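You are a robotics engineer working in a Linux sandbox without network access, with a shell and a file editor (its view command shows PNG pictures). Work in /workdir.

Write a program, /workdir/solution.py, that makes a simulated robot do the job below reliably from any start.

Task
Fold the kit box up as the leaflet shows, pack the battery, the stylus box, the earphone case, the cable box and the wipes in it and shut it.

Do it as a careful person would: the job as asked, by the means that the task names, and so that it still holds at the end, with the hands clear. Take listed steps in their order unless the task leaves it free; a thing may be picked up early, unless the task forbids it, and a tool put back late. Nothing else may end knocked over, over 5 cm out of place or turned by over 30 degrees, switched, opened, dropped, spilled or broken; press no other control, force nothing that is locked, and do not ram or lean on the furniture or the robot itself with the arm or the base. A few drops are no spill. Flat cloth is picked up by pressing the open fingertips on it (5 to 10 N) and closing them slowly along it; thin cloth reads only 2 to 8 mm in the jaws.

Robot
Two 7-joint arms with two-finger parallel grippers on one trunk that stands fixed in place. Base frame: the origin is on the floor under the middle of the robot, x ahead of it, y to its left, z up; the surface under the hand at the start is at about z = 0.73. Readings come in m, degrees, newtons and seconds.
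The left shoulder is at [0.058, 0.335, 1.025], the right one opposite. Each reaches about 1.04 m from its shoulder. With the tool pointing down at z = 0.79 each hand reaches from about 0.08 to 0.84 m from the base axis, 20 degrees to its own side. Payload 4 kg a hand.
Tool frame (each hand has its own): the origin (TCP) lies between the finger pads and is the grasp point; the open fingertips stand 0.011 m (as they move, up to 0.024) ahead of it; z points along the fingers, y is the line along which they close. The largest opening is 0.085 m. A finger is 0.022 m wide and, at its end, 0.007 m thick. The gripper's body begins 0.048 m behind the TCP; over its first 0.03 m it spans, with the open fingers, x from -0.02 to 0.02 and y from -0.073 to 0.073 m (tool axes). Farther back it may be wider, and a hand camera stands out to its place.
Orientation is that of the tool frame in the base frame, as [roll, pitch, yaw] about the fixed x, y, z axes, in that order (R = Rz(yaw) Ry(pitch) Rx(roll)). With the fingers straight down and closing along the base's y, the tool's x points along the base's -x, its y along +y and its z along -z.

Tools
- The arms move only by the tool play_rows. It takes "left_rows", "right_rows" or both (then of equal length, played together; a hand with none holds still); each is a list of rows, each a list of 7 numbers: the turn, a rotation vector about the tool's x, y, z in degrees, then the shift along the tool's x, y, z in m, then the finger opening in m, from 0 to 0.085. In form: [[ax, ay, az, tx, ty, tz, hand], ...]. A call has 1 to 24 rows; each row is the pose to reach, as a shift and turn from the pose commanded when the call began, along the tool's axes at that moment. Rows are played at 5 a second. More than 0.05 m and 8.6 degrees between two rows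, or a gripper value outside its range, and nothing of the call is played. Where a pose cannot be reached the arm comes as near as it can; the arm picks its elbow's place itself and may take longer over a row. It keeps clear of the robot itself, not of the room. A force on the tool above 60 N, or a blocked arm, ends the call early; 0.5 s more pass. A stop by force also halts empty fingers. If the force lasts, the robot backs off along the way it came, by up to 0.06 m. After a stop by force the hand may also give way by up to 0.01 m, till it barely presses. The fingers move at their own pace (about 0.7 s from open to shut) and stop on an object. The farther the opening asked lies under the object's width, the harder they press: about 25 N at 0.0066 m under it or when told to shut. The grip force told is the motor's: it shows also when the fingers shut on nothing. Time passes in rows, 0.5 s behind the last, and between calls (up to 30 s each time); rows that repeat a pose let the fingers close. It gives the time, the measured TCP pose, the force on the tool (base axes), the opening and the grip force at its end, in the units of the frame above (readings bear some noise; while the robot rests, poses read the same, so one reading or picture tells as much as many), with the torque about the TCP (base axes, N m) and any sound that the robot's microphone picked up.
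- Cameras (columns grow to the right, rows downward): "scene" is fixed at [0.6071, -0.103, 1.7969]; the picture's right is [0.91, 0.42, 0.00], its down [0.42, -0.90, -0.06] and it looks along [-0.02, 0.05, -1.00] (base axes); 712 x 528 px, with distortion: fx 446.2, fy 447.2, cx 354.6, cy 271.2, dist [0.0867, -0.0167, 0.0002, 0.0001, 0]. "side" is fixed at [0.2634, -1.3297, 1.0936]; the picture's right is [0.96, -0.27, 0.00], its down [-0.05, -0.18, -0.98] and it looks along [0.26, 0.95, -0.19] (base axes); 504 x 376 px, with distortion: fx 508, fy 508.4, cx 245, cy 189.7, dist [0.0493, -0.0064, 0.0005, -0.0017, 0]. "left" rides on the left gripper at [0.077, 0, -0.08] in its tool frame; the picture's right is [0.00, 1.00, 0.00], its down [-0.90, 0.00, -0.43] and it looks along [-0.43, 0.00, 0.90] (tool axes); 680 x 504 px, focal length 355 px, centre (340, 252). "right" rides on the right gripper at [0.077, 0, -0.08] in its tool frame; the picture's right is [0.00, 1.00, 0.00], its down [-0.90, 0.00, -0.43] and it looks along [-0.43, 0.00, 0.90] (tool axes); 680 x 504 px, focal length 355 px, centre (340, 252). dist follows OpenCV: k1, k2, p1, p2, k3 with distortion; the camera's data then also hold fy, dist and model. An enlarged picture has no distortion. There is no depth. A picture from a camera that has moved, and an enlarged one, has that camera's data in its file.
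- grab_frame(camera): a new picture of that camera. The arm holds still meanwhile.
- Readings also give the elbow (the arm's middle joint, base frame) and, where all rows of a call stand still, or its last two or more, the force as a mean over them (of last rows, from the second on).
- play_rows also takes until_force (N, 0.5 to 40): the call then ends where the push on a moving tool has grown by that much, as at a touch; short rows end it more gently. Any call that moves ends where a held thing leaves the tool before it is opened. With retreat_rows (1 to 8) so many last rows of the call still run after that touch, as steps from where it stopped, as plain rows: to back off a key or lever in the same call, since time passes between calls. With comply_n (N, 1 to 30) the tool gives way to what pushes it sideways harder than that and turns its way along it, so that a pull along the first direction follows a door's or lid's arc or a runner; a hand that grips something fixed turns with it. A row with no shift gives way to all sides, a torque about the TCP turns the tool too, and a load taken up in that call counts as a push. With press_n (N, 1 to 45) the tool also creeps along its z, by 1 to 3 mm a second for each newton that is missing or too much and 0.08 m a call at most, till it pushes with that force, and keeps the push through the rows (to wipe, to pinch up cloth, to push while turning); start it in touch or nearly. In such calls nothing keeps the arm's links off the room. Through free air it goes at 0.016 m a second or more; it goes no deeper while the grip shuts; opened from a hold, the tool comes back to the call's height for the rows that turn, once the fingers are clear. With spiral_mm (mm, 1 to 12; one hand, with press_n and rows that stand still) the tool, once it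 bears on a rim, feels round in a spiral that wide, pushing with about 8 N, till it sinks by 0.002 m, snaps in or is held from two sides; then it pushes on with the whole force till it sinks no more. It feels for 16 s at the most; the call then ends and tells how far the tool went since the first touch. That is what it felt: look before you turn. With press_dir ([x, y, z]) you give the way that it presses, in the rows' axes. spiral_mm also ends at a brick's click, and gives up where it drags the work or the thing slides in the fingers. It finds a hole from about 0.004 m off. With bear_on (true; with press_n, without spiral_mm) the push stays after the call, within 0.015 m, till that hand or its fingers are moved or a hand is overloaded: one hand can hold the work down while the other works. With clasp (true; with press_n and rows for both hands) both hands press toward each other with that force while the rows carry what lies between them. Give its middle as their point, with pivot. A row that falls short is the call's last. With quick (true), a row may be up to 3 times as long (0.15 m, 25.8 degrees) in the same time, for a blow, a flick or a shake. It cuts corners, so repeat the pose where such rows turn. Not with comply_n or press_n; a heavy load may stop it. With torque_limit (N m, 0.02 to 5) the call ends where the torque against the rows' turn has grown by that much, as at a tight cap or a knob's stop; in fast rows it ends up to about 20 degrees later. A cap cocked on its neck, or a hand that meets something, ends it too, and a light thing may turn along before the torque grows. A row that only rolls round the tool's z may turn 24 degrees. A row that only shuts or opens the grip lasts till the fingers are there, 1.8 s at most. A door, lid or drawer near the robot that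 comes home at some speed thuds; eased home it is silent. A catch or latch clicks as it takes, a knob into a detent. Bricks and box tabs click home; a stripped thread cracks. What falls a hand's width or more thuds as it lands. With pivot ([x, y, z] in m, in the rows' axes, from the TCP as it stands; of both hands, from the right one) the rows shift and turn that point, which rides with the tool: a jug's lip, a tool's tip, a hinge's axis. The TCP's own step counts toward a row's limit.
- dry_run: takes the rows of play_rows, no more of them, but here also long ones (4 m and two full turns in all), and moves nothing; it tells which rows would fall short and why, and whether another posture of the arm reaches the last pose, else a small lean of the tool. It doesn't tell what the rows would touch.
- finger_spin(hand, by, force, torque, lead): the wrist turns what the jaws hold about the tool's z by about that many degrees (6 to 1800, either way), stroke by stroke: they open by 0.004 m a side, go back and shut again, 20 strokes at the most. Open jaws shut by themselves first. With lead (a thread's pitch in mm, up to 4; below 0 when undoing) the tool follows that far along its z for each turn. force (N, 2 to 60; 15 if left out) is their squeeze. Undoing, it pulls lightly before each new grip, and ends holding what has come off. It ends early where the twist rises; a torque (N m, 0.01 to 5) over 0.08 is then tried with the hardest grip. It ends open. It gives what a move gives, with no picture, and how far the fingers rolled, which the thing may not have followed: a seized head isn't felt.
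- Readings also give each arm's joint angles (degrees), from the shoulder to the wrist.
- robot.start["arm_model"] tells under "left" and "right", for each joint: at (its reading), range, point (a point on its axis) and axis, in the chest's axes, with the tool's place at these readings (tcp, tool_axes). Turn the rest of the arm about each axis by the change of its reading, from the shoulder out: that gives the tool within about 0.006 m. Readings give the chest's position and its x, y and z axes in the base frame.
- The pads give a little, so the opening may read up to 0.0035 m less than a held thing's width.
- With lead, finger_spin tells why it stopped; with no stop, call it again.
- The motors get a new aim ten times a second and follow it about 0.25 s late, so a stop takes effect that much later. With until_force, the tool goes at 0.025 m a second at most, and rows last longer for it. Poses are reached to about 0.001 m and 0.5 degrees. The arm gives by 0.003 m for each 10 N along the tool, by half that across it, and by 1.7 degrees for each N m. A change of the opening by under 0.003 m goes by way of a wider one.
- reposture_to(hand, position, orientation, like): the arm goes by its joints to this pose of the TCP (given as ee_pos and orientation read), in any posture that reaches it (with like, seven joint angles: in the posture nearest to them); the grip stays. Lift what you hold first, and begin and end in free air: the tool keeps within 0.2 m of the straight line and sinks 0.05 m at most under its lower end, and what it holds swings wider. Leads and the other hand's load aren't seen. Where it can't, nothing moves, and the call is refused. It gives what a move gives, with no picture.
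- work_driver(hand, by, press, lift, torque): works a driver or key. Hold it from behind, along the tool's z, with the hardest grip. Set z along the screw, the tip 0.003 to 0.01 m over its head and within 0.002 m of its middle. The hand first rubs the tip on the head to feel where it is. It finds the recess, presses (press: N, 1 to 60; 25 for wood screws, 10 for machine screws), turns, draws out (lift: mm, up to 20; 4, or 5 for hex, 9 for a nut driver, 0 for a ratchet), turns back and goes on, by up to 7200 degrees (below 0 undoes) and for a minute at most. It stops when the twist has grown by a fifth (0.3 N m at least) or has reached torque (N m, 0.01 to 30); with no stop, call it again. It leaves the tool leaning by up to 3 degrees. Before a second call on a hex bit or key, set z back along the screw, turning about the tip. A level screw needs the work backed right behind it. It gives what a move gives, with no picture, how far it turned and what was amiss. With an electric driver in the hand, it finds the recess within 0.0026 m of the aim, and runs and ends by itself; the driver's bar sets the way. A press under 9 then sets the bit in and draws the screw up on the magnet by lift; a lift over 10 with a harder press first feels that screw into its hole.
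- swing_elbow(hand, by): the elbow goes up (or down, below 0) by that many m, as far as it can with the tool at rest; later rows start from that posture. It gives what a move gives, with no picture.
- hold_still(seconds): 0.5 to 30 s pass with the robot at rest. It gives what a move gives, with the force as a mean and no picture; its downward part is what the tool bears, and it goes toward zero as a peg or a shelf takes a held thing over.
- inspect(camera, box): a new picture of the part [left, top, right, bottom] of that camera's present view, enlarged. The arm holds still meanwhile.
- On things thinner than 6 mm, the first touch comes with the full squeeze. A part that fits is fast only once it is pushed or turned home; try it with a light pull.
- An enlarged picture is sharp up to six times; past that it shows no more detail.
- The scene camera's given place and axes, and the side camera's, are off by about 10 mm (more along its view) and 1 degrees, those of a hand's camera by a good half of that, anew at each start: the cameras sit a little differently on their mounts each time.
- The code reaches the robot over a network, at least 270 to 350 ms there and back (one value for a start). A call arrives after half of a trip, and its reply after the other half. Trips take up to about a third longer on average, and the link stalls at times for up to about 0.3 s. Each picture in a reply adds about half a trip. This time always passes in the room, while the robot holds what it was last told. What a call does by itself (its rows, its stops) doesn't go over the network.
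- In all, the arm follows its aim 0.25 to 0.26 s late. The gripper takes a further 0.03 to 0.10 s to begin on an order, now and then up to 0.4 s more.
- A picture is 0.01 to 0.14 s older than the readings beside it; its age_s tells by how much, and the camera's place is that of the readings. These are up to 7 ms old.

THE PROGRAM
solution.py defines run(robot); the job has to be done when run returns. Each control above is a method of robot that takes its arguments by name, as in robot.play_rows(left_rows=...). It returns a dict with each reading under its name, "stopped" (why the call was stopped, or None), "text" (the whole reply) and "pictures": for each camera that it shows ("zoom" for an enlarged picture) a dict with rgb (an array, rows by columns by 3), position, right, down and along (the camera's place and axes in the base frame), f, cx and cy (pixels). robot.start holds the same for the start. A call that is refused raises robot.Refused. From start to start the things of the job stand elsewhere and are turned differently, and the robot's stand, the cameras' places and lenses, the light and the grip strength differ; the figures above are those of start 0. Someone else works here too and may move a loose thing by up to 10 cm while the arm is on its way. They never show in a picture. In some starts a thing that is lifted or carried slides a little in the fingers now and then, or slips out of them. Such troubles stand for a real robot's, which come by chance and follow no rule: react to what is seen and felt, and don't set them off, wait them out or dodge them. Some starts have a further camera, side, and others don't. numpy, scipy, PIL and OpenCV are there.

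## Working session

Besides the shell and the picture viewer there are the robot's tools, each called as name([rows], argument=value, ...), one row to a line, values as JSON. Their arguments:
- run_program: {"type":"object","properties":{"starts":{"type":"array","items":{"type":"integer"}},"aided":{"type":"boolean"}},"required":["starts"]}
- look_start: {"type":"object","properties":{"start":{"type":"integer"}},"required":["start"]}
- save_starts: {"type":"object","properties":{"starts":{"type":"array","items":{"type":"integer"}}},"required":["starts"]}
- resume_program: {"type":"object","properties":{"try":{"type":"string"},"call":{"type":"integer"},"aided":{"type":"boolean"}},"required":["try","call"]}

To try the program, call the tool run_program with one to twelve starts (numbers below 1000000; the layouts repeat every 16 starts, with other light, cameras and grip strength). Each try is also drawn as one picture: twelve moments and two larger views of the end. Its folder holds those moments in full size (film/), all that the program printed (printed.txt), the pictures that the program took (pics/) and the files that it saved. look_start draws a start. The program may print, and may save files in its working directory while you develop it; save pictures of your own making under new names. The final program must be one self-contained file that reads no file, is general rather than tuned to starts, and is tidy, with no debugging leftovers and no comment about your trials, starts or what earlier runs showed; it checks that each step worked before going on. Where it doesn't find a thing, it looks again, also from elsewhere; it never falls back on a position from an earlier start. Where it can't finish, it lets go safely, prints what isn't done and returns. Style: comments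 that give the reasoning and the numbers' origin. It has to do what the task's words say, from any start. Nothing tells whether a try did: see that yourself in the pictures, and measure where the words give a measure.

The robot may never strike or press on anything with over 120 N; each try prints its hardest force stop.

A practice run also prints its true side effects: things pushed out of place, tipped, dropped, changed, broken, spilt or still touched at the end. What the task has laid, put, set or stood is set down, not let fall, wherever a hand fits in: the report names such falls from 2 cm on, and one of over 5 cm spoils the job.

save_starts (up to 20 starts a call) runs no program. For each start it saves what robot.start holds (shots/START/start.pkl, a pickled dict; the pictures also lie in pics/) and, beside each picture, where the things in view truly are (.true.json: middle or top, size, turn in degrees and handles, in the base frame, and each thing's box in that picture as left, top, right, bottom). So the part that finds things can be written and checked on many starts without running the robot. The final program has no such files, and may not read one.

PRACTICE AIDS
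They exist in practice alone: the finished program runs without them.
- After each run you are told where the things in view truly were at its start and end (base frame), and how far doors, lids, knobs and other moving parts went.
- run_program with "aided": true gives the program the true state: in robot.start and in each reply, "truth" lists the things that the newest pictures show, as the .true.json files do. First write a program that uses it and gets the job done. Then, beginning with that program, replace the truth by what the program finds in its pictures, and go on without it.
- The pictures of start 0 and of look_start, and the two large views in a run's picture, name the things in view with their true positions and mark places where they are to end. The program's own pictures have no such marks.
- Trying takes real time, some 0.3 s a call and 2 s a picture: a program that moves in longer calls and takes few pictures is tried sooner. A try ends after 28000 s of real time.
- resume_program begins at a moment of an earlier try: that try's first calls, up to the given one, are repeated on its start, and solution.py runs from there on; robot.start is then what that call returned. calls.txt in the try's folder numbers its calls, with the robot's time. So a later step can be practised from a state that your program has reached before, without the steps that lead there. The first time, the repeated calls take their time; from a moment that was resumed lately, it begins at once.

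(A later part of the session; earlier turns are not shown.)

run_program(starts=[0,1,2,3,4,5,6,8,11,12,14,15], aided=true)

```text
start 0: the program ran to its end; ended at 197 s after 91 calls; force stops 0; side effects: kit box is still touched; kit box front is still touched; kit box inner is still touched; picture: runs/032_start0/film.png
truly, at the start (base frame, m): kit box middle [0.548, -0.179, 0.731], turned -161.0 degrees; battery middle [0.438, 0.074, 0.739], turned -85.0 degrees; kit box inside top [0.548, -0.181, 0.733], turned -161.0 degrees; stylus box middle [0.464, 0.147, 0.738], turned 72.0 degrees; earphone case middle [0.611, 0.062, 0.739], turned -70.0 degrees; cable box middle [0.591, 0.156, 0.739], turned -15.0 degrees; wipes middle [0.697, 0.207, 0.738], turned 10.0 degrees; grey castor wheel middle [0.433, 0.258, 0.739], turned -90.0 degrees; castor body middle [0.574, 0.318, 0.757], turned -90.0 degrees; body rest middle [0.58, 0.318, 0.745], turned -90.0 degrees; grey castor wheel middle [0.433, 0.342, 0.739], turned -90.0 degrees; castor stem middle [0.433, 0.415, 0.758], turned -90.0 degrees; kit box right front ear middle [0.384, -0.127, 0.731], turned to -0.0 degrees (shut 90.0, open 0.0); kit box front wall middle [0.516, -0.085, 0.731], turned to -0.0 degrees (shut 90.0, open 0.0); kit box wall top middle [0.508, -0.061, 0.731], turned to -0.0 degrees (shut 90.0, open 0.0); brake disc middle [0.417, 0.458, 0.752], turned -90.0 degrees
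truly, at the end (base frame, m): kit box middle [0.512, -0.179, 0.731], turned -162.0 degrees; battery middle [0.438, 0.074, 0.739], turned -85.0 degrees; kit box inside top [0.512, -0.181, 0.733], turned -162.0 degrees; stylus box middle [0.464, 0.147, 0.738], turned 72.0 degrees; earphone case middle [0.611, 0.062, 0.739], turned -70.0 degrees; cable box middle [0.591, 0.156, 0.739], turned -15.0 degrees; wipes middle [0.697, 0.207, 0.738], turned 10.0 degrees; kit box right front ear middle [0.404, -0.137, 0.756], turned to 89.6 degrees (shut 90.0, open 0.0); kit box back wall middle [0.543, -0.274, 0.732], turned to 0.4 degrees (shut 90.0, open 0.0); kit box wall top middle [0.488, -0.107, 0.78], turned to 21.8 degrees (shut 90.0, open 0.0); kit box inner wall middle [0.493, -0.121, 0.765], turned to 120.7 degrees (shut 90.0, open 0.0); kit box front wall middle [0.488, -0.106, 0.754], turned to 89.7 degrees (shut 90.0, open 0.0); kit box right side middle [0.399, -0.216, 0.754], turned to 85.1 degrees (shut 90.0, open 0.0); kit box right back ear middle [0.444, -0.273, 0.756], turned to 100.9 degrees (shut 90.0, open 0.0); kit box left back ear middle [0.622, -0.218, 0.756], turned to 94.8 degrees (shut 90.0, open 0.0); kit box lid middle [0.572, -0.363, 0.732], turned to -0.4 degrees (shut 90.0, open 0.0)
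truly, parts that move: kit box right front ear turns from 90 (shut) to 0 (open) degrees: -0 at the start, -26.4 to 172 on the way, 89.6 at the end; kit box front wall turns from 90 (shut) to 0 (open) degrees: -0 at the start, -0.1 to 92.4 on the way, 89.7 at the end; kit box wall top turns from 90 (shut) to 0 (open) degrees: -0 at the start, -0 to 21.8 on the way, 21.8 at the end; kit box right side turns from 90 (shut) to 0 (open) degrees: 0 at the start, 0 to 146.3 on the way, 85.1 at the end; kit box inner wall turns from 90 (shut) to 0 (open) degrees: 0 at the start, -1.6 to 120.7 on the way, 120.7 at the end; kit box right back ear turns from 90 (shut) to 0 (open) degrees: 0 at the start, -26.4 to 172 on the way, 100.9 at the end; kit box right lid wing turns from 90 (shut) to 0 (open) degrees: 0 at the start, 0 to 0 on the way, 0 at the end; kit box lid turns from 90 (shut) to 0 (open) degrees: 0 at the start, -0.4 to 0 on the way, -0.4 at the end

start 1: the program ran to its end; ended at 200 s after 91 calls; force stops 0; side effects: kit box is still touched; kit box front is still touched; kit box inner is still touched; picture: runs/032_start1/film.png
truly, at the start (base frame, m): kit box middle [0.535, -0.252, 0.731], turned 165.0 degrees; battery middle [0.443, 0.028, 0.739], turned 66.0 degrees; kit box inside top [0.535, -0.254, 0.733], turned 165.0 degrees; stylus box middle [0.377, 0.149, 0.738], turned 180.0 degrees; earphone case middle [0.556, -0.008, 0.739], turned -96.0 degrees; cable box middle [0.512, 0.112, 0.739], turned -97.0 degrees; wipes middle [0.659, -0.013, 0.738], turned -2.0 degrees; castor body middle [0.574, 0.218, 0.757], turned -90.0 degrees; grey castor wheel middle [0.433, 0.158, 0.739], turned -90.0 degrees; body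 rest middle [0.58, 0.218, 0.745], turned -90.0 degrees; grey castor wheel middle [0.433, 0.242, 0.739], turned -90.0 degrees; castor stem middle [0.433, 0.315, 0.758], turned -90.0 degrees; brake disc middle [0.417, 0.358, 0.752], turned -90.0 degrees; castor axle middle [0.451, 0.396, 0.771], turned -90.0 degrees; hub cap middle [0.411, 0.4, 0.748], turned -90.0 degrees; castor axle middle [0.451, 0.444, 0.771], turned -90.0 degrees
truly, at the end (base frame, m): kit box middle [0.513, -0.249, 0.731], turned 165.0 degrees; battery middle [0.443, 0.028, 0.739], turned 66.0 degrees; kit box inside top [0.513, -0.251, 0.733], turned 165.0 degrees; stylus box middle [0.377, 0.149, 0.738], turned 180.0 degrees; earphone case middle [0.556, -0.008, 0.739], turned -96.0 degrees; cable box middle [0.512, 0.112, 0.739], turned -97.0 degrees; wipes middle [0.659, -0.013, 0.738], turned -2.0 degrees; kit box right front ear middle [0.446, -0.155, 0.756], turned to 90.1 degrees (shut 90.0, open 0.0); kit box back wall middle [0.487, -0.345, 0.732], turned to 0.4 degrees (shut 90.0, open 0.0); kit box wall top middle [0.533, -0.176, 0.78], turned to 22.9 degrees (shut 90.0, open 0.0); kit box inner wall middle [0.529, -0.19, 0.765], turned to 120.8 degrees (shut 90.0, open 0.0); kit box front wall middle [0.533, -0.175, 0.754], turned to 90.1 degrees (shut 90.0, open 0.0); kit box right side middle [0.399, -0.218, 0.754], turned to 85.4 degrees (shut 90.0, open 0.0); kit box left back ear middle [0.584, -0.342, 0.756], turned to 95.1 degrees (shut 90.0, open 0.0); kit box right back ear middle [0.405, -0.29, 0.756], turned to 101.6 degrees (shut 90.0, open 0.0); kit box lid middle [0.463, -0.435, 0.732], turned to -0.4 degrees (shut 90.0, open 0.0)
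truly, parts that move: kit box right side turns from 90 (shut) to 0 (open) degrees: 0 at the start, 0 to 147.1 on the way, 85.4 at the end; kit box right back ear turns from 90 (shut) to 0 (open) degrees: 0 at the start, -28 to 172 on the way, 101.6 at the end; kit box right front ear turns from 90 (shut) to 0 (open) degrees: -0 at the start, -28 to 172 on the way, 90.1 at the end; kit box lid turns from 90 (shut) to 0 (open) degrees: 0 at the start, -0.4 to 0 on the way, -0.4 at the end; kit box front wall turns from 90 (shut) to 0 (open) degrees: -0 at the start, -0.1 to 91.5 on the way, 90.1 at the end; kit box wall top turns from 90 (shut) to 0 (open) degrees: -0 at the start, -0 to 23.5 on the way, 22.9 at the end; kit box inner wall turns from 90 (shut) to 0 (open) degrees: 0 at the start, -4.4 to 120.8 on the way, 120.8 at the end; kit box lid flap turns from 90 (shut) to 0 (open) degrees: 0 at the start, 0 to 0 on the way, 0 at the end

start 2: the program ran to its end; ended at 188 s after 91 calls; force stops 0; side effects: kit box is still touched; kit box front is still touched; kit box inner is still touched; picture: runs/032_start2/film.png
truly, at the start (base frame, m): kit box middle [0.407, -0.14, 0.731], turned -155.0 degrees; battery middle [0.31, 0.117, 0.739], turned -88.0 degrees; kit box inside top [0.408, -0.142, 0.733], turned -155.0 degrees; stylus box middle [0.223, 0.148, 0.738], turned -166.0 degrees; earphone case middle [0.438, 0.104, 0.739], turned -79.0 degrees; cable box middle [0.442, 0.207, 0.739], turned 49.0 degrees; wipes middle [0.531, 0.131, 0.738], turned -159.0 degrees; castor body middle [0.424, 0.368, 0.757], turned -90.0 degrees; body rest middle [0.43, 0.368, 0.745], turned -90.0 degrees; kit box left front ear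 middle [0.491, 0.011, 0.731], turned to 0.0 degrees (shut 90.0, open 0.0); leaflet middle [0.712, 0.032, 0.863], turned -89.0 degrees; grey castor wheel middle [0.283, 0.308, 0.739], turned -90.0 degrees; kit box back wall middle [0.449, -0.23, 0.731], turned to 0.0 degrees (shut 90.0, open 0.0); kit box inner wall middle [0.344, -0.004, 0.731], turned to 0.0 degrees (shut 90.0, open 0.0); kit box wall top middle [0.355, -0.027, 0.731], turned to -0.0 degrees (shut 90.0, open 0.0); kit box front wall middle [0.365, -0.05, 0.731], turned to -0.0 degrees (shut 90.0, open 0.0)
truly, at the end (base frame, m): kit box middle [0.359, -0.14, 0.731], turned -154.0 degrees; battery middle [0.31, 0.117, 0.739], turned -88.0 degrees; kit box inside top [0.359, -0.142, 0.733], turned -154.0 degrees; stylus box middle [0.223, 0.148, 0.738], turned -166.0 degrees; earphone case middle [0.438, 0.104, 0.739], turned -79.0 degrees; cable box middle [0.442, 0.207, 0.739], turned 49.0 degrees; wipes middle [0.531, 0.131, 0.738], turned -159.0 degrees; kit box right front ear middle [0.246, -0.113, 0.756], turned to 89.6 degrees (shut 90.0, open 0.0); kit box back wall middle [0.402, -0.23, 0.732], turned to 0.4 degrees (shut 90.0, open 0.0); kit box wall top middle [0.326, -0.072, 0.78], turned to 22.3 degrees (shut 90.0, open 0.0); kit box inner wall middle [0.332, -0.086, 0.765], turned to 119.8 degrees (shut 90.0, open 0.0); kit box front wall middle [0.325, -0.071, 0.754], turned to 89.7 degrees (shut 90.0, open 0.0); kit box right back ear middle [0.304, -0.243, 0.756], turned to 101.0 degrees (shut 90.0, open 0.0); kit box right side middle [0.252, -0.192, 0.754], turned to 84.9 degrees (shut 90.0, open 0.0); kit box left back ear middle [0.474, -0.165, 0.756], turned to 93.2 degrees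 (shut 90.0, open 0.0); kit box lid middle [0.443, -0.314, 0.732], turned to -0.4 degrees (shut 90.0, open 0.0)
truly, parts that move: kit box left front ear turns from 90 (shut) to 0 (open) degrees: 0 at the start, -28 to 172 on the way, 94.6 at the end; kit box back wall turns from 90 (shut) to 0 (open) degrees: 0 at the start, 0 to 1.7 on the way, 0.4 at the end; kit box inner wall turns from 90 (shut) to 0 (open) degrees: 0 at the start, -3 to 119.8 on the way, 119.8 at the end; kit box wall top turns from 90 (shut) to 0 (open) degrees: -0 at the start, -0 to 22.3 on the way, 22.3 at the end; kit box front wall turns from 90 (shut) to 0 (open) degrees: -0 at the start, -0.1 to 90.7 on the way, 89.7 at the end; kit box left side turns from 90 (shut) to 0 (open) degrees: 0 at the start, 0 to 147.2 on the way, 80.2 at the end; kit box left back ear turns from 90 (shut) to 0 (open) degrees: 0 at the start, -28 to 172 on the way, 93.2 at the end; kit box right back ear turns from 90 (shut) to 0 (open) degrees: 0 at the start, -28 to 172 on the way, 101 at the end

start 3: the program ran to its end; ended at 200 s after 91 calls; force stops 0; side effects: kit box is still touched; kit box front is still touched; kit box inner is still touched; picture: runs/032_start3/film.png
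truly, at the start (base frame, m): kit box middle [0.402, -0.209, 0.731], turned -166.0 degrees; battery middle [0.549, 0.173, 0.739], turned -103.0 degrees; kit box inside top [0.403, -0.211, 0.733], turned -166.0 degrees; stylus box middle [0.253, 0.014, 0.738], turned -166.0 degrees; earphone case middle [0.331, 0.02, 0.739], turned 11.0 degrees; cable box middle [0.418, 0.169, 0.739], turned -90.0 degrees; wipes middle [0.529, 0.039, 0.738], turned 27.0 degrees; castor body middle [0.424, 0.268, 0.757], turned -90.0 degrees; body rest middle [0.43, 0.268, 0.745], turned -90.0 degrees; kit box left back ear middle [0.561, -0.271, 0.731], turned to 0.0 degrees (shut 90.0, open 0.0); kit box left side middle [0.537, -0.175, 0.731], turned to 0.0 degrees (shut 90.0, open 0.0); kit box back wall middle [0.426, -0.306, 0.731], turned to -0.0 degrees (shut 90.0, open 0.0); leaflet middle [0.715, -0.159, 0.863], turned -93.0 degrees; kit box left lid wing middle [0.575, -0.368, 0.731], turned to 0.0 degrees (shut 90.0, open 0.0); kit box lid middle [0.449, -0.397, 0.731], turned to 0.0 degrees (shut 90.0, open 0.0); kit box left front ear middle [0.512, -0.077, 0.731], turned to -0.0 degrees (shut 90.0, open 0.0)
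truly, at the end (base frame, m): kit box middle [0.357, -0.207, 0.731], turned -163.0 degrees; battery middle [0.549, 0.173, 0.739], turned -103.0 degrees; kit box inside top [0.358, -0.208, 0.733], turned -163.0 degrees; stylus box middle [0.253, 0.014, 0.738], turned -166.0 degrees; earphone case middle [0.331, 0.02, 0.739], turned 11.0 degrees; cable box middle [0.418, 0.169, 0.739], turned -90.0 degrees; wipes middle [0.529, 0.039, 0.738], turned 27.0 degrees; kit box right front ear middle [0.25, -0.162, 0.756], turned to 89.6 degrees (shut 90.0, open 0.0); kit box back wall middle [0.386, -0.301, 0.731], turned to 0.3 degrees (shut 90.0, open 0.0); kit box wall top middle [0.335, -0.134, 0.78], turned to 24.9 degrees (shut 90.0, open 0.0); kit box inner wall middle [0.339, -0.148, 0.765], turned to 120.1 degrees (shut 90.0, open 0.0); kit box front wall middle [0.335, -0.133, 0.754], turned to 89.7 degrees (shut 90.0, open 0.0); kit box right side middle [0.244, -0.241, 0.754], turned to 85.4 degrees (shut 90.0, open 0.0); kit box right back ear middle [0.287, -0.299, 0.756], turned to 102.1 degrees (shut 90.0, open 0.0); kit box left back ear middle [0.467, -0.248, 0.756], turned to 92.7 degrees (shut 90.0, open 0.0); kit box left side middle [0.47, -0.172, 0.754], turned to 85.4 degrees (shut 90.0, open 0.0)
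truly, parts that move: kit box left back ear turns from 90 (shut) to 0 (open) degrees: 0 at the start, -28.1 to 172 on the way, 92.7 at the end; kit box left side turns from 90 (shut) to 0 (open) degrees: 0 at the start, 0 to 147.2 on the way, 85.4 at the end; kit box back wall turns from 90 (shut) to 0 (open) degrees: -0 at the start, -0.3 to 3.4 on the way, 0.3 at the end; kit box left lid wing turns from 90 (shut) to 0 (open) degrees: 0 at the start, 0 to 0.5 on the way, 0.5 at the end; kit box lid turns from 90 (shut) to 0 (open) degrees: 0 at the start, -0.3 to 0.2 on the way, -0.3 at the end; kit box left front ear turns from 90 (shut) to 0 (open) degrees: -0 at the start, -28.1 to 172 on the way, 102.5 at the end; kit box right side turns from 90 (shut) to 0 (open) degrees: 0 at the start, 0 to 146.6 on the way, 85.4 at the end; kit box front wall turns from 90 (shut) to 0 (open) degrees: -0 at the start, -0.1 to 92.3 on the way, 89.7 at the end

start 4: the program ran to its end; ended at 576 s after 303 calls; force stops 0; side effects: none; picture: runs/032_start4/film.png
truly, at the start (base frame, m): kit box middle [0.476, -0.128, 0.731], turned -178.0 degrees; battery middle [0.321, 0.089, 0.739], turned -101.0 degrees; kit box inside top [0.476, -0.129, 0.733], turned -178.0 degrees; stylus box middle [0.265, 0.197, 0.738], turned 5.0 degrees; earphone case middle [0.513, 0.198, 0.739], turned -53.0 degrees; cable box middle [0.487, 0.111, 0.739], turned 155.0 degrees; wipes middle [0.584, 0.116, 0.738], turned 141.0 degrees; castor body middle [0.474, 0.317, 0.757], turned -90.0 degrees; body rest middle [0.48, 0.318, 0.745], turned -90.0 degrees; kit box back wall middle [0.479, -0.227, 0.731], turned to -0.0 degrees (shut 90.0, open 0.0); kit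 box left back ear middle [0.618, -0.222, 0.731], turned to 0.0 degrees (shut 90.0, open 0.0); kit box left side middle [0.615, -0.123, 0.731], turned to 0.0 degrees (shut 90.0, open 0.0); grey castor wheel middle [0.333, 0.258, 0.739], turned -90.0 degrees; kit box lid middle [0.482, -0.321, 0.731], turned to 0.0 degrees (shut 90.0, open 0.0); kit box front wall middle [0.472, -0.029, 0.731], turned to -0.0 degrees (shut 90.0, open 0.0); grey castor wheel middle [0.333, 0.342, 0.739], turned -90.0 degrees
truly, at the end (base frame, m): kit box middle [0.456, -0.078, 0.731], turned 180.0 degrees; battery middle [0.402, -0.113, 0.742], turned -91.0 degrees; kit box inside top [0.456, -0.08, 0.733], turned 180.0 degrees; stylus box middle [0.502, -0.121, 0.741], turned -90.0 degrees; earphone case middle [0.39, -0.051, 0.742], turned 0.0 degrees; cable box middle [0.522, -0.062, 0.742], turned 179.0 degrees; wipes middle [0.459, -0.054, 0.741], turned 179.0 degrees; kit box wall top middle [0.457, -0.004, 0.777], turned to 87.2 degrees (shut 90.0, open 0.0); kit box lid flap middle [0.457, -0.013, 0.771], turned to 91.1 degrees (shut 90.0, open 0.0); kit box front wall middle [0.457, -0.001, 0.754], turned to 89.3 degrees (shut 90.0, open 0.0); kit box inner wall middle [0.457, -0.008, 0.755], turned to 91.9 degrees (shut 90.0, open 0.0); kit box right front ear middle [0.368, -0.004, 0.755], turned to 89.6 degrees (shut 90.0, open 0.0); kit box left front ear middle [0.545, -0.005, 0.754], turned to 89.6 degrees (shut 90.0, open 0.0); kit box lid middle [0.456, -0.085, 0.783], turned to 87.0 degrees (shut 90.0, open 0.0); kit box left lid wing middle [0.567, -0.081, 0.766], turned to 95.0 degrees (shut 90.0, open 0.0); kit box right lid wing middle [0.327, -0.081, 0.786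], turned to -9.3 degrees (shut 90.0, open 0.0)
truly, parts that move: kit box back wall turns from 90 (shut) to 0 (open) degrees: -0 at the start, -0.1 to 90.7 on the way, 87.9 at the end; kit box left back ear turns from 90 (shut) to 0 (open) degrees: 0 at the start, -28.2 to 172 on the way, 92.5 at the end; kit box left side turns from 90 (shut) to 0 (open) degrees: 0 at the start, 0 to 147.3 on the way, 89.5 at the end; kit box lid turns from 90 (shut) to 0 (open) degrees: 0 at the start, -2.5 to 92.5 on the way, 87 at the end; kit box front wall turns from 90 (shut) to 0 (open) degrees: -0 at the start, -0.1 to 91.3 on the way, 89.3 at the end; kit box right back ear turns from 90 (shut) to 0 (open) degrees: 0 at the start, -26.5 to 172 on the way, 96.4 at the end; kit box right lid wing turns from 90 (shut) to 0 (open) degrees: 0 at the start, -9.3 to 0.4 on the way, -9.3 at the end; kit box wall top turns from 90 (shut) to 0 (open) degrees: -0 at the start, -0 to 91.7 on the way, 87.2 at the end

start 5: the program ran to its end; ended at 189 s after 90 calls; force stops 0; side effects: kit box is still touched; kit box front is still touched; kit box inner is still touched; picture: runs/032_start5/film.png
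truly, at the start (base frame, m): kit box middle [0.458, -0.152, 0.731], turned -156.0 degrees; battery middle [0.457, 0.101, 0.739], turned -179.0 degrees; kit box inside top [0.458, -0.153, 0.733], turned -156.0 degrees; stylus box middle [0.35, 0.128, 0.738], turned -120.0 degrees; earphone case middle [0.618, 0.138, 0.739], turned 122.0 degrees; cable box middle [0.539, 0.171, 0.739], turned -169.0 degrees; wipes middle [0.463, 0.225, 0.738], turned -110.0 degrees; castor body middle [0.524, 0.318, 0.757], turned -90.0 degrees; body rest middle [0.53, 0.318, 0.745], turned -90.0 degrees; castor stem middle [0.383, 0.415, 0.758], turned -90.0 degrees; grey castor wheel middle [0.383, 0.342, 0.739], turned -90.0 degrees; castor axle middle [0.401, 0.496, 0.771], turned -90.0 degrees; brake disc middle [0.367, 0.458, 0.752], turned -90.0 degrees; kit box front wall middle [0.417, -0.061, 0.731], turned to -0.0 degrees (shut 90.0, open 0.0); grey castor wheel middle [0.383, 0.258, 0.739], turned -90.0 degrees; kit box back wall middle [0.498, -0.242, 0.731], turned to -0.0 degrees (shut 90.0, open 0.0)
truly, at the end (base frame, m): kit box middle [0.458, -0.153, 0.731], turned -156.0 degrees; battery middle [0.457, 0.101, 0.739], turned -179.0 degrees; kit box inside top [0.458, -0.154, 0.733], turned -156.0 degrees; stylus box middle [0.35, 0.128, 0.738], turned -120.0 degrees; earphone case middle [0.618, 0.138, 0.739], turned 122.0 degrees; cable box middle [0.539, 0.171, 0.739], turned -169.0 degrees; wipes middle [0.463, 0.225, 0.738], turned -110.0 degrees; kit box right front ear middle [0.346, -0.122, 0.756], turned to 89.8 degrees (shut 90.0, open 0.0); kit box back wall middle [0.498, -0.244, 0.732], turned to 0.4 degrees (shut 90.0, open 0.0); kit box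 wall top middle [0.427, -0.084, 0.78], turned to 19.8 degrees (shut 90.0, open 0.0); kit box inner wall middle [0.433, -0.097, 0.765], turned to 123.2 degrees (shut 90.0, open 0.0); kit box front wall middle [0.427, -0.083, 0.754], turned to 90.1 degrees (shut 90.0, open 0.0); kit box right side middle [0.349, -0.201, 0.754], turned to 85.3 degrees (shut 90.0, open 0.0); kit box right back ear middle [0.402, -0.256, 0.756], turned to 92.5 degrees (shut 90.0, open 0.0); kit box left back ear middle [0.572, -0.181, 0.756], turned to 93.3 degrees (shut 90.0, open 0.0); kit box left side middle [0.566, -0.105, 0.754], turned to 85.3 degrees (shut 90.0, open 0.0)
truly, parts that move: kit box front wall turns from 90 (shut) to 0 (open) degrees: -0 at the start, -0.1 to 92.1 on the way, 90.1 at the end; kit box back wall turns from 90 (shut) to 0 (open) degrees: -0 at the start, -0 to 0.7 on the way, 0.4 at the end; kit box wall top turns from 90 (shut) to 0 (open) degrees: -0 at the start, -0.4 to 20.1 on the way, 19.8 at the end; kit box right side turns from 90 (shut) to 0 (open) degrees: 0 at the start, 0 to 147.1 on the way, 85.3 at the end; kit box right back ear turns from 90 (shut) to 0 (open) degrees: 0 at the start, -28 to 172 on the way, 92.5 at the end; kit box right lid wing turns from 90 (shut) to 0 (open) degrees: 0 at the start, 0 to 0 on the way, 0 at the end; kit box lid turns from 90 (shut) to 0 (open) degrees: 0 at the start, -0.2 to 0 on the way, -0.2 at the end; kit box inner wall turns from 90 (shut) to 0 (open) degrees: 0 at the start, -0.9 to 123.2 on the way, 123.2 at the end

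start 6: the program ran to its end; ended at 191 s after 91 calls; force stops 0; side effects: kit box is still touched; kit box front is still touched; kit box inner is still touched; picture: runs/032_start6/film.png
truly, at the start (base frame, m): kit box middle [0.478, -0.038, 0.731], turned 174.0 degrees; battery middle [0.391, 0.168, 0.739], turned -89.0 degrees; kit box inside top [0.478, -0.039, 0.733], turned 174.0 degrees; stylus box middle [0.393, 0.27, 0.738], turned -86.0 degrees; earphone case middle [0.516, 0.198, 0.739], turned -140.0 degrees; cable box middle [0.5, 0.298, 0.739], turned 143.0 degrees; wipes middle [0.6, 0.227, 0.738], turned -164.0 degrees; castor body middle [0.524, 0.417, 0.757], turned -90.0 degrees; body rest middle [0.53, 0.418, 0.745], turned -90.0 degrees; grey castor wheel middle [0.383, 0.358, 0.739], turned -90.0 degrees; grey castor wheel middle [0.383, 0.442, 0.739], turned -90.0 degrees; castor stem middle [0.383, 0.515, 0.758], turned -90.0 degrees; kit box back wall middle [0.469, -0.137, 0.731], turned to -0.0 degrees (shut 90.0, open 0.0); kit box left side middle [0.617, -0.051, 0.731], turned to 0.0 degrees (shut 90.0, open 0.0); kit box left back ear middle [0.607, -0.149, 0.731], turned to 0.0 degrees (shut 90.0, open 0.0); brake disc middle [0.367, 0.558, 0.752], turned -90.0 degrees
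truly, at the end (base frame, m): kit box middle [0.463, -0.037, 0.731], turned 174.0 degrees; battery middle [0.391, 0.168, 0.739], turned -89.0 degrees; kit box inside top [0.463, -0.039, 0.733], turned 174.0 degrees; stylus box middle [0.393, 0.27, 0.738], turned -86.0 degrees; earphone case middle [0.516, 0.198, 0.739], turned -140.0 degrees; cable box middle [0.5, 0.298, 0.739], turned 143.0 degrees; wipes middle [0.6, 0.227, 0.738], turned -164.0 degrees; kit box right front ear middle [0.382, 0.045, 0.756], turned to 89.6 degrees (shut 90.0, open 0.0); kit box back wall middle [0.453, -0.136, 0.731], turned to 0.3 degrees (shut 90.0, open 0.0); kit box wall top middle [0.471, 0.038, 0.78], turned to 28.3 degrees (shut 90.0, open 0.0); kit box inner wall middle [0.47, 0.024, 0.764], turned to 119.8 degrees (shut 90.0, open 0.0); kit box front wall middle [0.471, 0.039, 0.754], turned to 89.6 degrees (shut 90.0, open 0.0); kit box right side middle [0.346, -0.025, 0.754], turned to 85.7 degrees (shut 90.0, open 0.0); kit box right back ear middle [0.364, -0.096, 0.756], turned to 101.2 degrees (shut 90.0, open 0.0); kit box left back ear middle [0.549, -0.117, 0.756], turned to 96.1 degrees (shut 90.0, open 0.0); kit box left side middle [0.581, -0.049, 0.754], turned to 85.7 degrees (shut 90.0, open 0.0)
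truly, parts that move: kit box back wall turns from 90 (shut) to 0 (open) degrees: -0 at the start, -0.1 to 2.5 on the way, 0.3 at the end; kit box left side turns from 90 (shut) to 0 (open) degrees: 0 at the start, 0 to 145.7 on the way, 85.7 at the end; kit box left back ear turns from 90 (shut) to 0 (open) degrees: 0 at the start, -24.3 to 172 on the way, 96.1 at the end; kit box front wall turns from 90 (shut) to 0 (open) degrees: -0 at the start, -0.1 to 91.4 on the way, 89.6 at the end; kit box inner wall turns from 90 (shut) to 0 (open) degrees: 0 at the start, -3.3 to 119.8 on the way, 119.8 at the end; kit box left front ear turns from 90 (shut) to 0 (open) degrees: -0 at the start, -24.3 to 172 on the way, 95.3 at the end; kit box lid turns from 90 (shut) to 0 (open) degrees: 0 at the start, -0.3 to 0 on the way, -0.3 at the end; kit box right lid wing turns from 90 (shut) to 0 (open) degrees: 0 at the start, 0 to 0 on the way, 0 at the end

start 8: the program ran to its end; ended at 192 s after 91 calls; force stops 0; side effects: kit box is still touched; kit box front is still touched; kit box inner is still touched; picture: runs/032_start8/film.png
truly, at the start (base frame, m): kit box middle [0.446, -0.06, 0.731], turned 170.0 degrees; battery middle [0.392, 0.183, 0.739], turned -96.0 degrees; kit box inside top [0.446, -0.062, 0.733], turned 170.0 degrees; stylus box middle [0.425, 0.287, 0.738], turned 87.0 degrees; earphone case middle [0.537, 0.312, 0.739], turned -11.0 degrees; cable box middle [0.636, 0.257, 0.739], turned -158.0 degrees; wipes middle [0.527, 0.206, 0.738], turned -169.0 degrees; kit box back wall middle [0.429, -0.158, 0.731], turned to -0.0 degrees (shut 90.0, open 0.0); castor body middle [0.524, 0.418, 0.757], turned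 -90.0 degrees; kit box front wall middle [0.463, 0.038, 0.731], turned to -0.0 degrees (shut 90.0, open 0.0); kit box left side middle [0.583, -0.084, 0.731], turned to 0.0 degrees (shut 90.0, open 0.0); kit box left back ear middle [0.566, -0.181, 0.731], turned to 0.0 degrees (shut 90.0, open 0.0); kit box right side middle [0.309, -0.036, 0.731], turned to 0.0 degrees (shut 90.0, open 0.0); kit box wall top middle [0.468, 0.063, 0.731], turned to -0.0 degrees (shut 90.0, open 0.0); body rest middle [0.53, 0.418, 0.745], turned -90.0 degrees; kit box right back ear middle [0.292, -0.133, 0.731], turned to 0.0 degrees (shut 90.0, open 0.0)
truly, at the end (base frame, m): kit box middle [0.472, -0.055, 0.731], turned 170.0 degrees; battery middle [0.392, 0.183, 0.739], turned -96.0 degrees; kit box inside top [0.471, -0.057, 0.733], turned 170.0 degrees; stylus box middle [0.425, 0.287, 0.738], turned 87.0 degrees; earphone case middle [0.537, 0.312, 0.739], turned -11.0 degrees; cable box middle [0.636, 0.257, 0.739], turned -158.0 degrees; wipes middle [0.527, 0.206, 0.738], turned -169.0 degrees; kit box right front ear middle [0.397, 0.033, 0.756], turned to 89.6 degrees (shut 90.0, open 0.0); kit box back wall middle [0.454, -0.153, 0.732], turned to 0.4 degrees (shut 90.0, open 0.0); kit box wall top middle [0.485, 0.019, 0.78], turned to 21.3 degrees (shut 90.0, open 0.0); kit box inner wall middle [0.483, 0.005, 0.765], turned to 123.2 degrees (shut 90.0, open 0.0); kit box front wall middle [0.486, 0.02, 0.754], turned to 90.0 degrees (shut 90.0, open 0.0); kit box right side middle [0.355, -0.034, 0.754], turned to 85.4 degrees (shut 90.0, open 0.0); kit box right back ear middle [0.367, -0.109, 0.756], turned to 92.9 degrees (shut 90.0, open 0.0); kit box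 left back ear middle [0.551, -0.139, 0.756], turned to 100.7 degrees (shut 90.0, open 0.0); kit box lid middle [0.437, -0.245, 0.732], turned to -0.2 degrees (shut 90.0, open 0.0)
truly, parts that move: kit box back wall turns from 90 (shut) to 0 (open) degrees: -0 at the start, -0.1 to 1.3 on the way, 0.4 at the end; kit box front wall turns from 90 (shut) to 0 (open) degrees: -0 at the start, -0.1 to 92.6 on the way, 90 at the end; kit box left side turns from 90 (shut) to 0 (open) degrees: 0 at the start, 0 to 146.7 on the way, 80.8 at the end; kit box left back ear turns from 90 (shut) to 0 (open) degrees: 0 at the start, -27.1 to 172 on the way, 100.7 at the end; kit box right side turns from 90 (shut) to 0 (open) degrees: 0 at the start, 0 to 146.2 on the way, 85.4 at the end; kit box wall top turns from 90 (shut) to 0 (open) degrees: -0 at the start, -0.3 to 21.5 on the way, 21.3 at the end; kit box right back ear turns from 90 (shut) to 0 (open) degrees: 0 at the start, -26.1 to 172 on the way, 92.9 at the end; kit box inner wall turns from 90 (shut) to 0 (open) degrees: -0 at the start, -1.9 to 123.2 on the way, 123.2 at the end

start 11: the program ran to its end; ended at 188 s after 91 calls; force stops 0; side effects: kit box is still touched; kit box front is still touched; kit box inner is still touched; picture: runs/032_start11/film.png
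truly, at the start (base frame, m): kit box middle [0.43, -0.067, 0.731], turned -177.0 degrees; battery middle [0.271, 0.177, 0.739], turned 170.0 degrees; kit box inside top [0.43, -0.069, 0.733], turned -177.0 degrees; stylus box middle [0.354, 0.29, 0.738], turned -91.0 degrees; earphone case middle [0.413, 0.157, 0.739], turned -59.0 degrees; cable box middle [0.551, 0.323, 0.739], turned 94.0 degrees; wipes middle [0.448, 0.23, 0.738], turned -89.0 degrees; castor body middle [0.474, 0.417, 0.757], turned -90.0 degrees; body rest middle [0.48, 0.418, 0.745], turned -90.0 degrees; grey castor wheel middle [0.333, 0.358, 0.739], turned -90.0 degrees; grey castor wheel middle [0.333, 0.442, 0.739], turned -90.0 degrees; kit box left back ear middle [0.574, -0.157, 0.731], turned to 0.0 degrees (shut 90.0, open 0.0); kit box left side middle [0.569, -0.059, 0.731], turned to 0.0 degrees (shut 90.0, open 0.0); kit box back wall middle [0.435, -0.166, 0.731], turned to -0.0 degrees (shut 90.0, open 0.0); kit box left lid wing middle [0.57, -0.255, 0.731], turned to 0.0 degrees (shut 90.0, open 0.0); leaflet middle [0.751, 0.023, 0.863], turned -97.0 degrees
truly, at the end (base frame, m): kit box middle [0.408, -0.063, 0.731], turned -177.0 degrees; battery middle [0.271, 0.177, 0.739], turned 170.0 degrees; kit box inside top [0.408, -0.064, 0.733], turned -177.0 degrees; stylus box middle [0.354, 0.29, 0.738], turned -91.0 degrees; earphone case middle [0.415, 0.172, 0.739], turned -66.0 degrees; cable box middle [0.551, 0.323, 0.739], turned 94.0 degrees; wipes middle [0.448, 0.23, 0.738], turned -89.0 degrees; kit box right front ear middle [0.314, 0.006, 0.756], turned to 89.6 degrees (shut 90.0, open 0.0); kit box back wall middle [0.413, -0.162, 0.732], turned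 to 0.5 degrees (shut 90.0, open 0.0); kit box wall top middle [0.404, 0.013, 0.78], turned to 28.4 degrees (shut 90.0, open 0.0); kit box inner wall middle [0.405, -0.001, 0.764], turned to 118.7 degrees (shut 90.0, open 0.0); kit box front wall middle [0.404, 0.014, 0.754], turned to 89.6 degrees (shut 90.0, open 0.0); kit box right side middle [0.29, -0.069, 0.754], turned to 85.4 degrees (shut 90.0, open 0.0); kit box right back ear middle [0.318, -0.136, 0.756], turned to 101.2 degrees (shut 90.0, open 0.0); kit box left back ear middle [0.504, -0.129, 0.756], turned to 94.9 degrees (shut 90.0, open 0.0); kit box lid middle [0.418, -0.256, 0.732], turned to -0.3 degrees (shut 90.0, open 0.0)
truly, parts that move: kit box left back ear turns from 90 (shut) to 0 (open) degrees: 0 at the start, -27.6 to 172 on the way, 94.9 at the end; kit box left side turns from 90 (shut) to 0 (open) degrees: 0 at the start, 0 to 146.9 on the way, 79.1 at the end; kit box back wall turns from 90 (shut) to 0 (open) degrees: -0 at the start, -0.1 to 1.3 on the way, 0.5 at the end; kit box left lid wing turns from 90 (shut) to 0 (open) degrees: 0 at the start, 0 to 0 on the way, 0 at the end; kit box left front ear turns from 90 (shut) to 0 (open) degrees: -0 at the start, -27.7 to 172 on the way, 98.2 at the end; kit box inner wall turns from 90 (shut) to 0 (open) degrees: 0 at the start, -2.1 to 118.7 on the way, 118.7 at the end; kit box lid turns from 90 (shut) to 0 (open) degrees: 0 at the start, -0.3 to 0 on the way, -0.3 at the end; kit box right lid wing turns from 90 (shut) to 0 (open) degrees: 0 at the start, 0 to 0 on the way, 0 at the end

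start 12: the program ran to its end; ended at 722 s after 364 calls; force stops 0; side effects: none; picture: runs/032_start12/film.png
truly, at the start (base frame, m): kit box middle [0.6, -0.242, 0.731], turned -177.0 degrees; battery middle [0.477, -0.01, 0.739], turned -114.0 degrees; kit box inside top [0.6, -0.243, 0.733], turned -177.0 degrees; stylus box middle [0.503, 0.081, 0.738], turned 108.0 degrees; earphone case middle [0.752, -0.057, 0.739], turned -101.0 degrees; cable box middle [0.63, 0.084, 0.739], turned 135.0 degrees; wipes middle [0.746, 0.072, 0.738], turned 4.0 degrees; grey castor wheel middle [0.483, 0.158, 0.739], turned -90.0 degrees; castor body middle [0.624, 0.218, 0.757], turned -90.0 degrees; grey castor wheel middle [0.483, 0.242, 0.739], turned -90.0 degrees; body rest middle [0.63, 0.218, 0.745], turned -90.0 degrees; castor stem middle [0.483, 0.315, 0.758], turned -90.0 degrees; kit box right side middle [0.461, -0.249, 0.731], turned to 0.0 degrees (shut 90.0, open 0.0); kit box right back ear middle [0.467, -0.348, 0.731], turned to 0.0 degrees (shut 90.0, open 0.0); brake disc middle [0.467, 0.358, 0.752], turned -90.0 degrees; kit box right front ear middle [0.456, -0.147, 0.731], turned to -0.0 degrees (shut 90.0, open 0.0)
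truly, at the end (base frame, m): kit box middle [0.579, -0.194, 0.731], turned -179.0 degrees; battery middle [0.522, -0.223, 0.742], turned -89.0 degrees; kit box inside top [0.579, -0.195, 0.733], turned -179.0 degrees; stylus box middle [0.629, -0.236, 0.741], turned 91.0 degrees; earphone case middle [0.517, -0.171, 0.742], turned -179.0 degrees; cable box middle [0.637, -0.167, 0.742], turned -179.0 degrees; wipes middle [0.578, -0.167, 0.741], turned 1.0 degrees; kit box wall top middle [0.578, -0.12, 0.776], turned to 91.1 degrees (shut 90.0, open 0.0); kit box front wall middle [0.578, -0.117, 0.754], turned to 89.4 degrees (shut 90.0, open 0.0); kit box inner wall middle [0.578, -0.124, 0.754], turned to 88.0 degrees (shut 90.0, open 0.0); kit box lid flap middle [0.578, -0.128, 0.752], turned to 85.1 degrees (shut 90.0, open 0.0); kit box left front ear middle [0.666, -0.12, 0.754], turned to 89.6 degrees (shut 90.0, open 0.0); kit box right front ear middle [0.49, -0.121, 0.754], turned to 89.6 degrees (shut 90.0, open 0.0); kit box lid middle [0.579, -0.2, 0.773], turned to 94.6 degrees (shut 90.0, open 0.0); kit box left lid wing middle [0.689, -0.197, 0.756], turned to 95.5 degrees (shut 90.0, open 0.0); kit box right lid wing middle [0.469, -0.199, 0.756], turned to 95.3 degrees (shut 90.0, open 0.0)
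truly, parts that move: kit box right side turns from 90 (shut) to 0 (open) degrees: 0 at the start, 0 to 145.5 on the way, 89.6 at the end; kit box right back ear turns from 90 (shut) to 0 (open) degrees: 0 at the start, -24.1 to 172 on the way, 93.6 at the end; kit box right front ear turns from 90 (shut) to 0 (open) degrees: -0 at the start, -24.2 to 172 on the way, 89.6 at the end; kit box lid turns from 90 (shut) to 0 (open) degrees: 0 at the start, -2.6 to 94.6 on the way, 94.6 at the end; kit box front wall turns from 90 (shut) to 0 (open) degrees: -0 at the start, -0.1 to 92.2 on the way, 89.4 at the end; kit box wall top turns from 90 (shut) to 0 (open) degrees: -0 at the start, -0.6 to 94.6 on the way, 91.1 at the end; kit box inner wall turns from 90 (shut) to 0 (open) degrees: 0 at the start, -0.6 to 125 on the way, 88 at the end; kit box lid flap turns from 90 (shut) to 0 (open) degrees: 0 at the start, 0 to 116.1 on the way, 85.1 at the end

start 14: the program ran to its end; ended at 196 s after 91 calls; force stops 0; side effects: kit box is still touched; kit box front is still touched; kit box inner is still touched; picture: runs/032_start14/film.png
truly, at the start (base frame, m): kit box middle [0.559, -0.154, 0.731], turned 180.0 degrees; battery middle [0.463, 0.057, 0.739], turned -98.0 degrees; kit box inside top [0.559, -0.156, 0.733], turned 180.0 degrees; stylus box middle [0.47, 0.138, 0.738], turned 87.0 degrees; earphone case middle [0.596, 0.108, 0.739], turned -3.0 degrees; cable box middle [0.676, 0.085, 0.739], turned -88.0 degrees; wipes middle [0.719, 0.019, 0.738], turned -96.0 degrees; grey castor wheel middle [0.483, 0.208, 0.739], turned -90.0 degrees; castor body middle [0.624, 0.268, 0.757], turned -90.0 degrees; grey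 castor wheel middle [0.483, 0.292, 0.739], turned -90.0 degrees; body rest middle [0.63, 0.268, 0.745], turned -90.0 degrees; castor stem middle [0.483, 0.365, 0.758], turned -90.0 degrees; kit box inner wall middle [0.559, -0.004, 0.731], turned to 0.0 degrees (shut 90.0, open 0.0); kit box back wall middle [0.558, -0.253, 0.731], turned to -0.0 degrees (shut 90.0, open 0.0); kit box right side middle [0.419, -0.154, 0.731], turned to 0.0 degrees (shut 90.0, open 0.0); kit box wall top middle [0.559, -0.029, 0.731], turned to -0.0 degrees (shut 90.0, open 0.0)
truly, at the end (base frame, m): kit box middle [0.587, -0.152, 0.731], turned 179.0 degrees; battery middle [0.463, 0.057, 0.739], turned -98.0 degrees; kit box inside top [0.587, -0.154, 0.733], turned 179.0 degrees; stylus box middle [0.47, 0.138, 0.738], turned 87.0 degrees; earphone case middle [0.596, 0.108, 0.739], turned -3.0 degrees; cable box middle [0.676, 0.085, 0.739], turned -88.0 degrees; wipes middle [0.728, 0.021, 0.738], turned -89.0 degrees; kit box right front ear middle [0.5, -0.078, 0.754], turned to 89.5 degrees (shut 90.0, open 0.0); kit box back wall middle [0.586, -0.251, 0.732], turned to 0.4 degrees (shut 90.0, open 0.0); kit box wall top middle [0.588, -0.078, 0.776], turned to 96.1 degrees (shut 90.0, open 0.0); kit box inner wall middle [0.588, -0.09, 0.756], turned to 62.5 degrees (shut 90.0, open 0.0); kit box front wall middle [0.588, -0.075, 0.754], turned to 88.6 degrees (shut 90.0, open 0.0); kit box right side middle [0.47, -0.151, 0.754], turned to 89.9 degrees (shut 90.0, open 0.0); kit box right back ear middle [0.495, -0.223, 0.754], turned to 92.8 degrees (shut 90.0, open 0.0); kit box left back ear middle [0.678, -0.221, 0.754], turned to 101.4 degrees (shut 90.0, open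 0.0); kit box left side middle [0.703, -0.153, 0.754], turned to 90.0 degrees (shut 90.0, open 0.0)
truly, parts that move: kit box inner wall turns from 90 (shut) to 0 (open) degrees: 0 at the start, -12 to 67.4 on the way, 62.5 at the end; kit box back wall turns from 90 (shut) to 0 (open) degrees: -0 at the start, -0.2 to 2.2 on the way, 0.4 at the end; kit box right side turns from 90 (shut) to 0 (open) degrees: 0 at the start, 0 to 145.4 on the way, 89.9 at the end; kit box wall top turns from 90 (shut) to 0 (open) degrees: -0 at the start, -0 to 96.9 on the way, 96.1 at the end; kit box right back ear turns from 90 (shut) to 0 (open) degrees: 0 at the start, -24 to 172 on the way, 92.8 at the end; kit box front wall turns from 90 (shut) to 0 (open) degrees: -0 at the start, -0.1 to 89.6 on the way, 88.6 at the end; kit box right lid wing turns from 90 (shut) to 0 (open) degrees: 0 at the start, 0 to 0.1 on the way, 0.1 at the end; kit box lid turns from 90 (shut) to 0 (open) degrees: 0 at the start, -0.4 to 0 on the way, -0.4 at the end

start 15: the program ran to its end; ended at 191 s after 91 calls; force stops 0; side effects: kit box is still touched; kit box front is still touched; kit box inner is still touched; picture: runs/032_start15/film.png
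truly, at the start (base frame, m): kit box middle [0.46, -0.09, 0.731], turned -163.0 degrees; battery middle [0.413, 0.182, 0.739], turned 10.0 degrees; kit box inside top [0.46, -0.092, 0.733], turned -163.0 degrees; stylus box middle [0.34, 0.17, 0.738], turned -162.0 degrees; earphone case middle [0.495, 0.182, 0.739], turned -103.0 degrees; cable box middle [0.587, 0.225, 0.739], turned 173.0 degrees; wipes middle [0.611, 0.13, 0.738], turned -71.0 degrees; castor body middle [0.524, 0.368, 0.757], turned -90.0 degrees; grey castor wheel middle [0.383, 0.308, 0.739], turned -90.0 degrees; kit box front wall middle [0.431, 0.005, 0.731], turned to -0.0 degrees (shut 90.0, open 0.0); body rest middle [0.53, 0.368, 0.745], turned -90.0 degrees; kit box back wall middle [0.488, -0.185, 0.731], turned to -0.0 degrees (shut 90.0, open 0.0); kit box wall top middle [0.424, 0.03, 0.731], turned to -0.0 degrees (shut 90.0, open 0.0); grey castor wheel middle [0.383, 0.392, 0.739], turned -90.0 degrees; kit box right side middle [0.326, -0.13, 0.731], turned to 0.0 degrees (shut 90.0, open 0.0); kit box inner wall middle [0.417, 0.054, 0.731], turned to 0.0 degrees (shut 90.0, open 0.0)
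truly, at the end (base frame, m): kit box middle [0.475, -0.086, 0.731], turned -164.0 degrees; battery middle [0.413, 0.182, 0.739], turned 10.0 degrees; kit box inside top [0.476, -0.087, 0.733], turned -164.0 degrees; stylus box middle [0.34, 0.17, 0.738], turned -162.0 degrees; earphone case middle [0.495, 0.182, 0.739], turned -103.0 degrees; cable box middle [0.587, 0.225, 0.739], turned 173.0 degrees; wipes middle [0.611, 0.13, 0.738], turned -71.0 degrees; kit box right front ear middle [0.368, -0.04, 0.757], turned to 89.6 degrees (shut 90.0, open 0.0); kit box back wall middle [0.503, -0.181, 0.732], turned to 0.4 degrees (shut 90.0, open 0.0); kit box wall top middle [0.454, -0.013, 0.78], turned to 18.8 degrees (shut 90.0, open 0.0); kit box inner wall middle [0.458, -0.028, 0.766], turned to 120.4 degrees (shut 90.0, open 0.0); kit box front wall middle [0.454, -0.012, 0.754], turned to 89.7 degrees (shut 90.0, open 0.0); kit box right side middle [0.361, -0.119, 0.754], turned to 84.8 degrees (shut 90.0, open 0.0); kit box right back ear middle [0.405, -0.18, 0.756], turned to 93.5 degrees (shut 90.0, open 0.0); kit box left back ear middle [0.584, -0.126, 0.756], turned to 100.6 degrees (shut 90.0, open 0.0); kit box left side middle [0.589, -0.053, 0.754], turned to 84.8 degrees (shut 90.0, open 0.0)
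truly, parts that move: kit box front wall turns from 90 (shut) to 0 (open) degrees: -0 at the start, -0.1 to 92.5 on the way, 89.7 at the end; kit box back wall turns from 90 (shut) to 0 (open) degrees: -0 at the start, -0.1 to 2 on the way, 0.4 at the end; kit box wall top turns from 90 (shut) to 0 (open) degrees: -0 at the start, -0 to 18.8 on the way, 18.8 at the end; kit box right side turns from 90 (shut) to 0 (open) degrees: 0 at the start, 0 to 146.6 on the way, 84.8 at the end; kit box inner wall turns from 90 (shut) to 0 (open) degrees: 0 at the start, -2.9 to 120.4 on the way, 120.4 at the end; kit box right back ear turns from 90 (shut) to 0 (open) degrees: 0 at the start, -27.3 to 172 on the way, 93.5 at the end; kit box right lid wing turns from 90 (shut) to 0 (open) degrees: 0 at the start, 0 to 0.1 on the way, 0.1 at the end; kit box lid turns from 90 (shut) to 0 (open) degrees: 0 at the start, -0.4 to 0 on the way, -0.4 at the end
```

```bash
cd /workdir
for n in 0 12 14 4; do echo "== $n"; grep -A14 "== roll" runs/032_start$n/log.txt | sed -E 's/ [A-Z]+=-?0\b//g' | cut -c1-130 | head -12;  grep -B3 "== roll" runs/032_start$n/log.txt | head -3| cut -c1-130; done
```

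```text
== 0
== roll the front wall over t185
over l [-64.7  69.   39.8] F [ 0.8 -1.6  8. ] w37.6  t191
half l [-64.6  64.4  34.5] F [ 1.1  2.  20. ] w36.4  t193
most l [-64.5  68.9  33.3] F [-0.4  1.7 23.9] w23.8  t194
shut l [-64.5  70.3  32.1] F [-0.2  2.6 17.4] w21.3  t196
    rolled FW=90 IW=120 LBE=95 RBE=101 RFE=90 RS=85 WT=22 err [0. 2.] -0.6
Stopped: the front wall did not roll over. Not done: roll the front wall over, lock the front wall, square up the box, crease the 
pinch l [  0.3 130.4  16.9] F [-1.2  5.   1.1] w3.3  t180
up l [-0.4 75.3 67. ] F [-0.4  5.5 -3.2] w3.3  t183
    up BW=1 FW=92 IW=-2 LBE=95 LFE=102 LID=-0 RBE=101 RFE=102 WT=-0 err [0. 2.] -0.6
== 12
== roll the front wall over t187
over l [-66.   66.6  46.8] F [ 0.2 -4.1 17.2] w37.3  t193
half l [-66.1  65.5  28.9] F [ 0.1  0.1 12.6] w30.0  t195
most l [-66.9  68.4  26. ] F [-1.3  0.2 12.8] w24.4  t197
shut l [-67.   72.6  26. ] F [-2.9  5.   7.1] w15.6  t199
    rolled FW=90 IW=125 LBE=97 LS=87 RBE=101 RFE=90 RS=87 WT=37 err [2. 2.] -0.4
== lock the front wall t199
SOUND click, click
top r [59.8 64.7 37.3] F [ 2.8 -4.7 46.3] w0.0  t210
    l [-65.4  75.1  18.9] F [ 0.3 -1.8  5.8] w9.5  t210
    locked FW=90 IW=86 LBE=97 LFE=90 LS=90 RBE=101 RFE=90 RS=90 WT=95 err [2. 2.] -0.2
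== square up the box t213
pinch l [  0.5 130.1  17.8] F [-0.2  3.7  1.3] w3.3  t182
up l [-0.  75.8 66.6] F [-0.8  6.7 -2.2] w3.3  t185
    up BW=0 FW=92 IW=-1 LBE=97 LFE=100 RBE=101 RFE=101 RS=80 WT=-1 err [2. 2.] -0.4
== 14
== roll the front wall over t184
over l [-65.1  69.9  39.5] F [ 1.4 -1.4  7.1] w36.6  t190
half l [-67.2  64.9  24.8] F [ 0.5 -0.7  4.7] w32.1  t192
most l [-67.3  70.7  20.1] F [-2.5 -0.6  6.4] w19.8  t194
shut l [-67.1  71.3  20.2] F [-4.9 -0.6  0.7] w19.2  t195
    rolled FW=89 IW=62 LBE=101 LS=90 RBE=93 RFE=90 RS=90 WT=96 err [0. 2.] -0.5
Stopped: the front wall did not roll over. Not done: roll the front wall over, lock the front wall, square up the box, crease the 
pinch l [  1.5 128.7  16.6] F [ 2.5 -1.2  0.9] w3.2  t180
up l [ 0.8 76.6 66.6] F [ 0.5  4.  -4.3] w3.2  t182
    up BW=2 FW=88 IW=-12 LBE=102 LFE=93 LS=80 RBE=93 RFE=92 WT=14 err [0. 2.] -0.5
== 4
== roll the front wall over t185
over l [-64.   68.   40.4] F [ 1.6 -2.8 10.4] w37.2  t191
half l [-64.1  64.2  36. ] F [ 0.5  2.6 25.4] w34.6  t193
most l [-64.   68.8  34.6] F [-1.6  3.7 32.4] w22.4  t195
shut l [-64.2  71.   34. ] F [-2.3  3.8 24.5] w18.8  t197
    rolled FW=90 IW=122 LBE=94 RBE=101 RFE=90 RS=85 WT=21 err [1. 3.] 0.3
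== lock the front wall t197
SOUND click, click
STOP stopped in row 6 (left hand): the held thing left the tool; the commanded pose is now the measured one
top r [58.8 66.2 38.6] F [-0.9  0.2  1.5] w0.2 stopped in row 6 (left hand):  t206
    l [-67.8  73.4  22.9] F [0.1 0.6 1. ] w10.2 stopped in row 6 (left hand):  t206
    locked FW=89 IW=88 LBE=93 LFE=90 LS=90 RBE=101 RFE=90 RS=90 WT=91 err [-5. -0.] 0.6
pinch l [ -0.6 130.5  17.4] F [-1.8  4.2  1.6] w3.2  t180
up l [-0.5 75.6 68.2] F [-0.9  5.6 -3.9] w3.2  t183
    up BW=2 FW=91 IW=-4 LBE=94 LFE=96 RBE=101 RFE=96 RS=80 WT=2 err [1. 3.] 0.3
```

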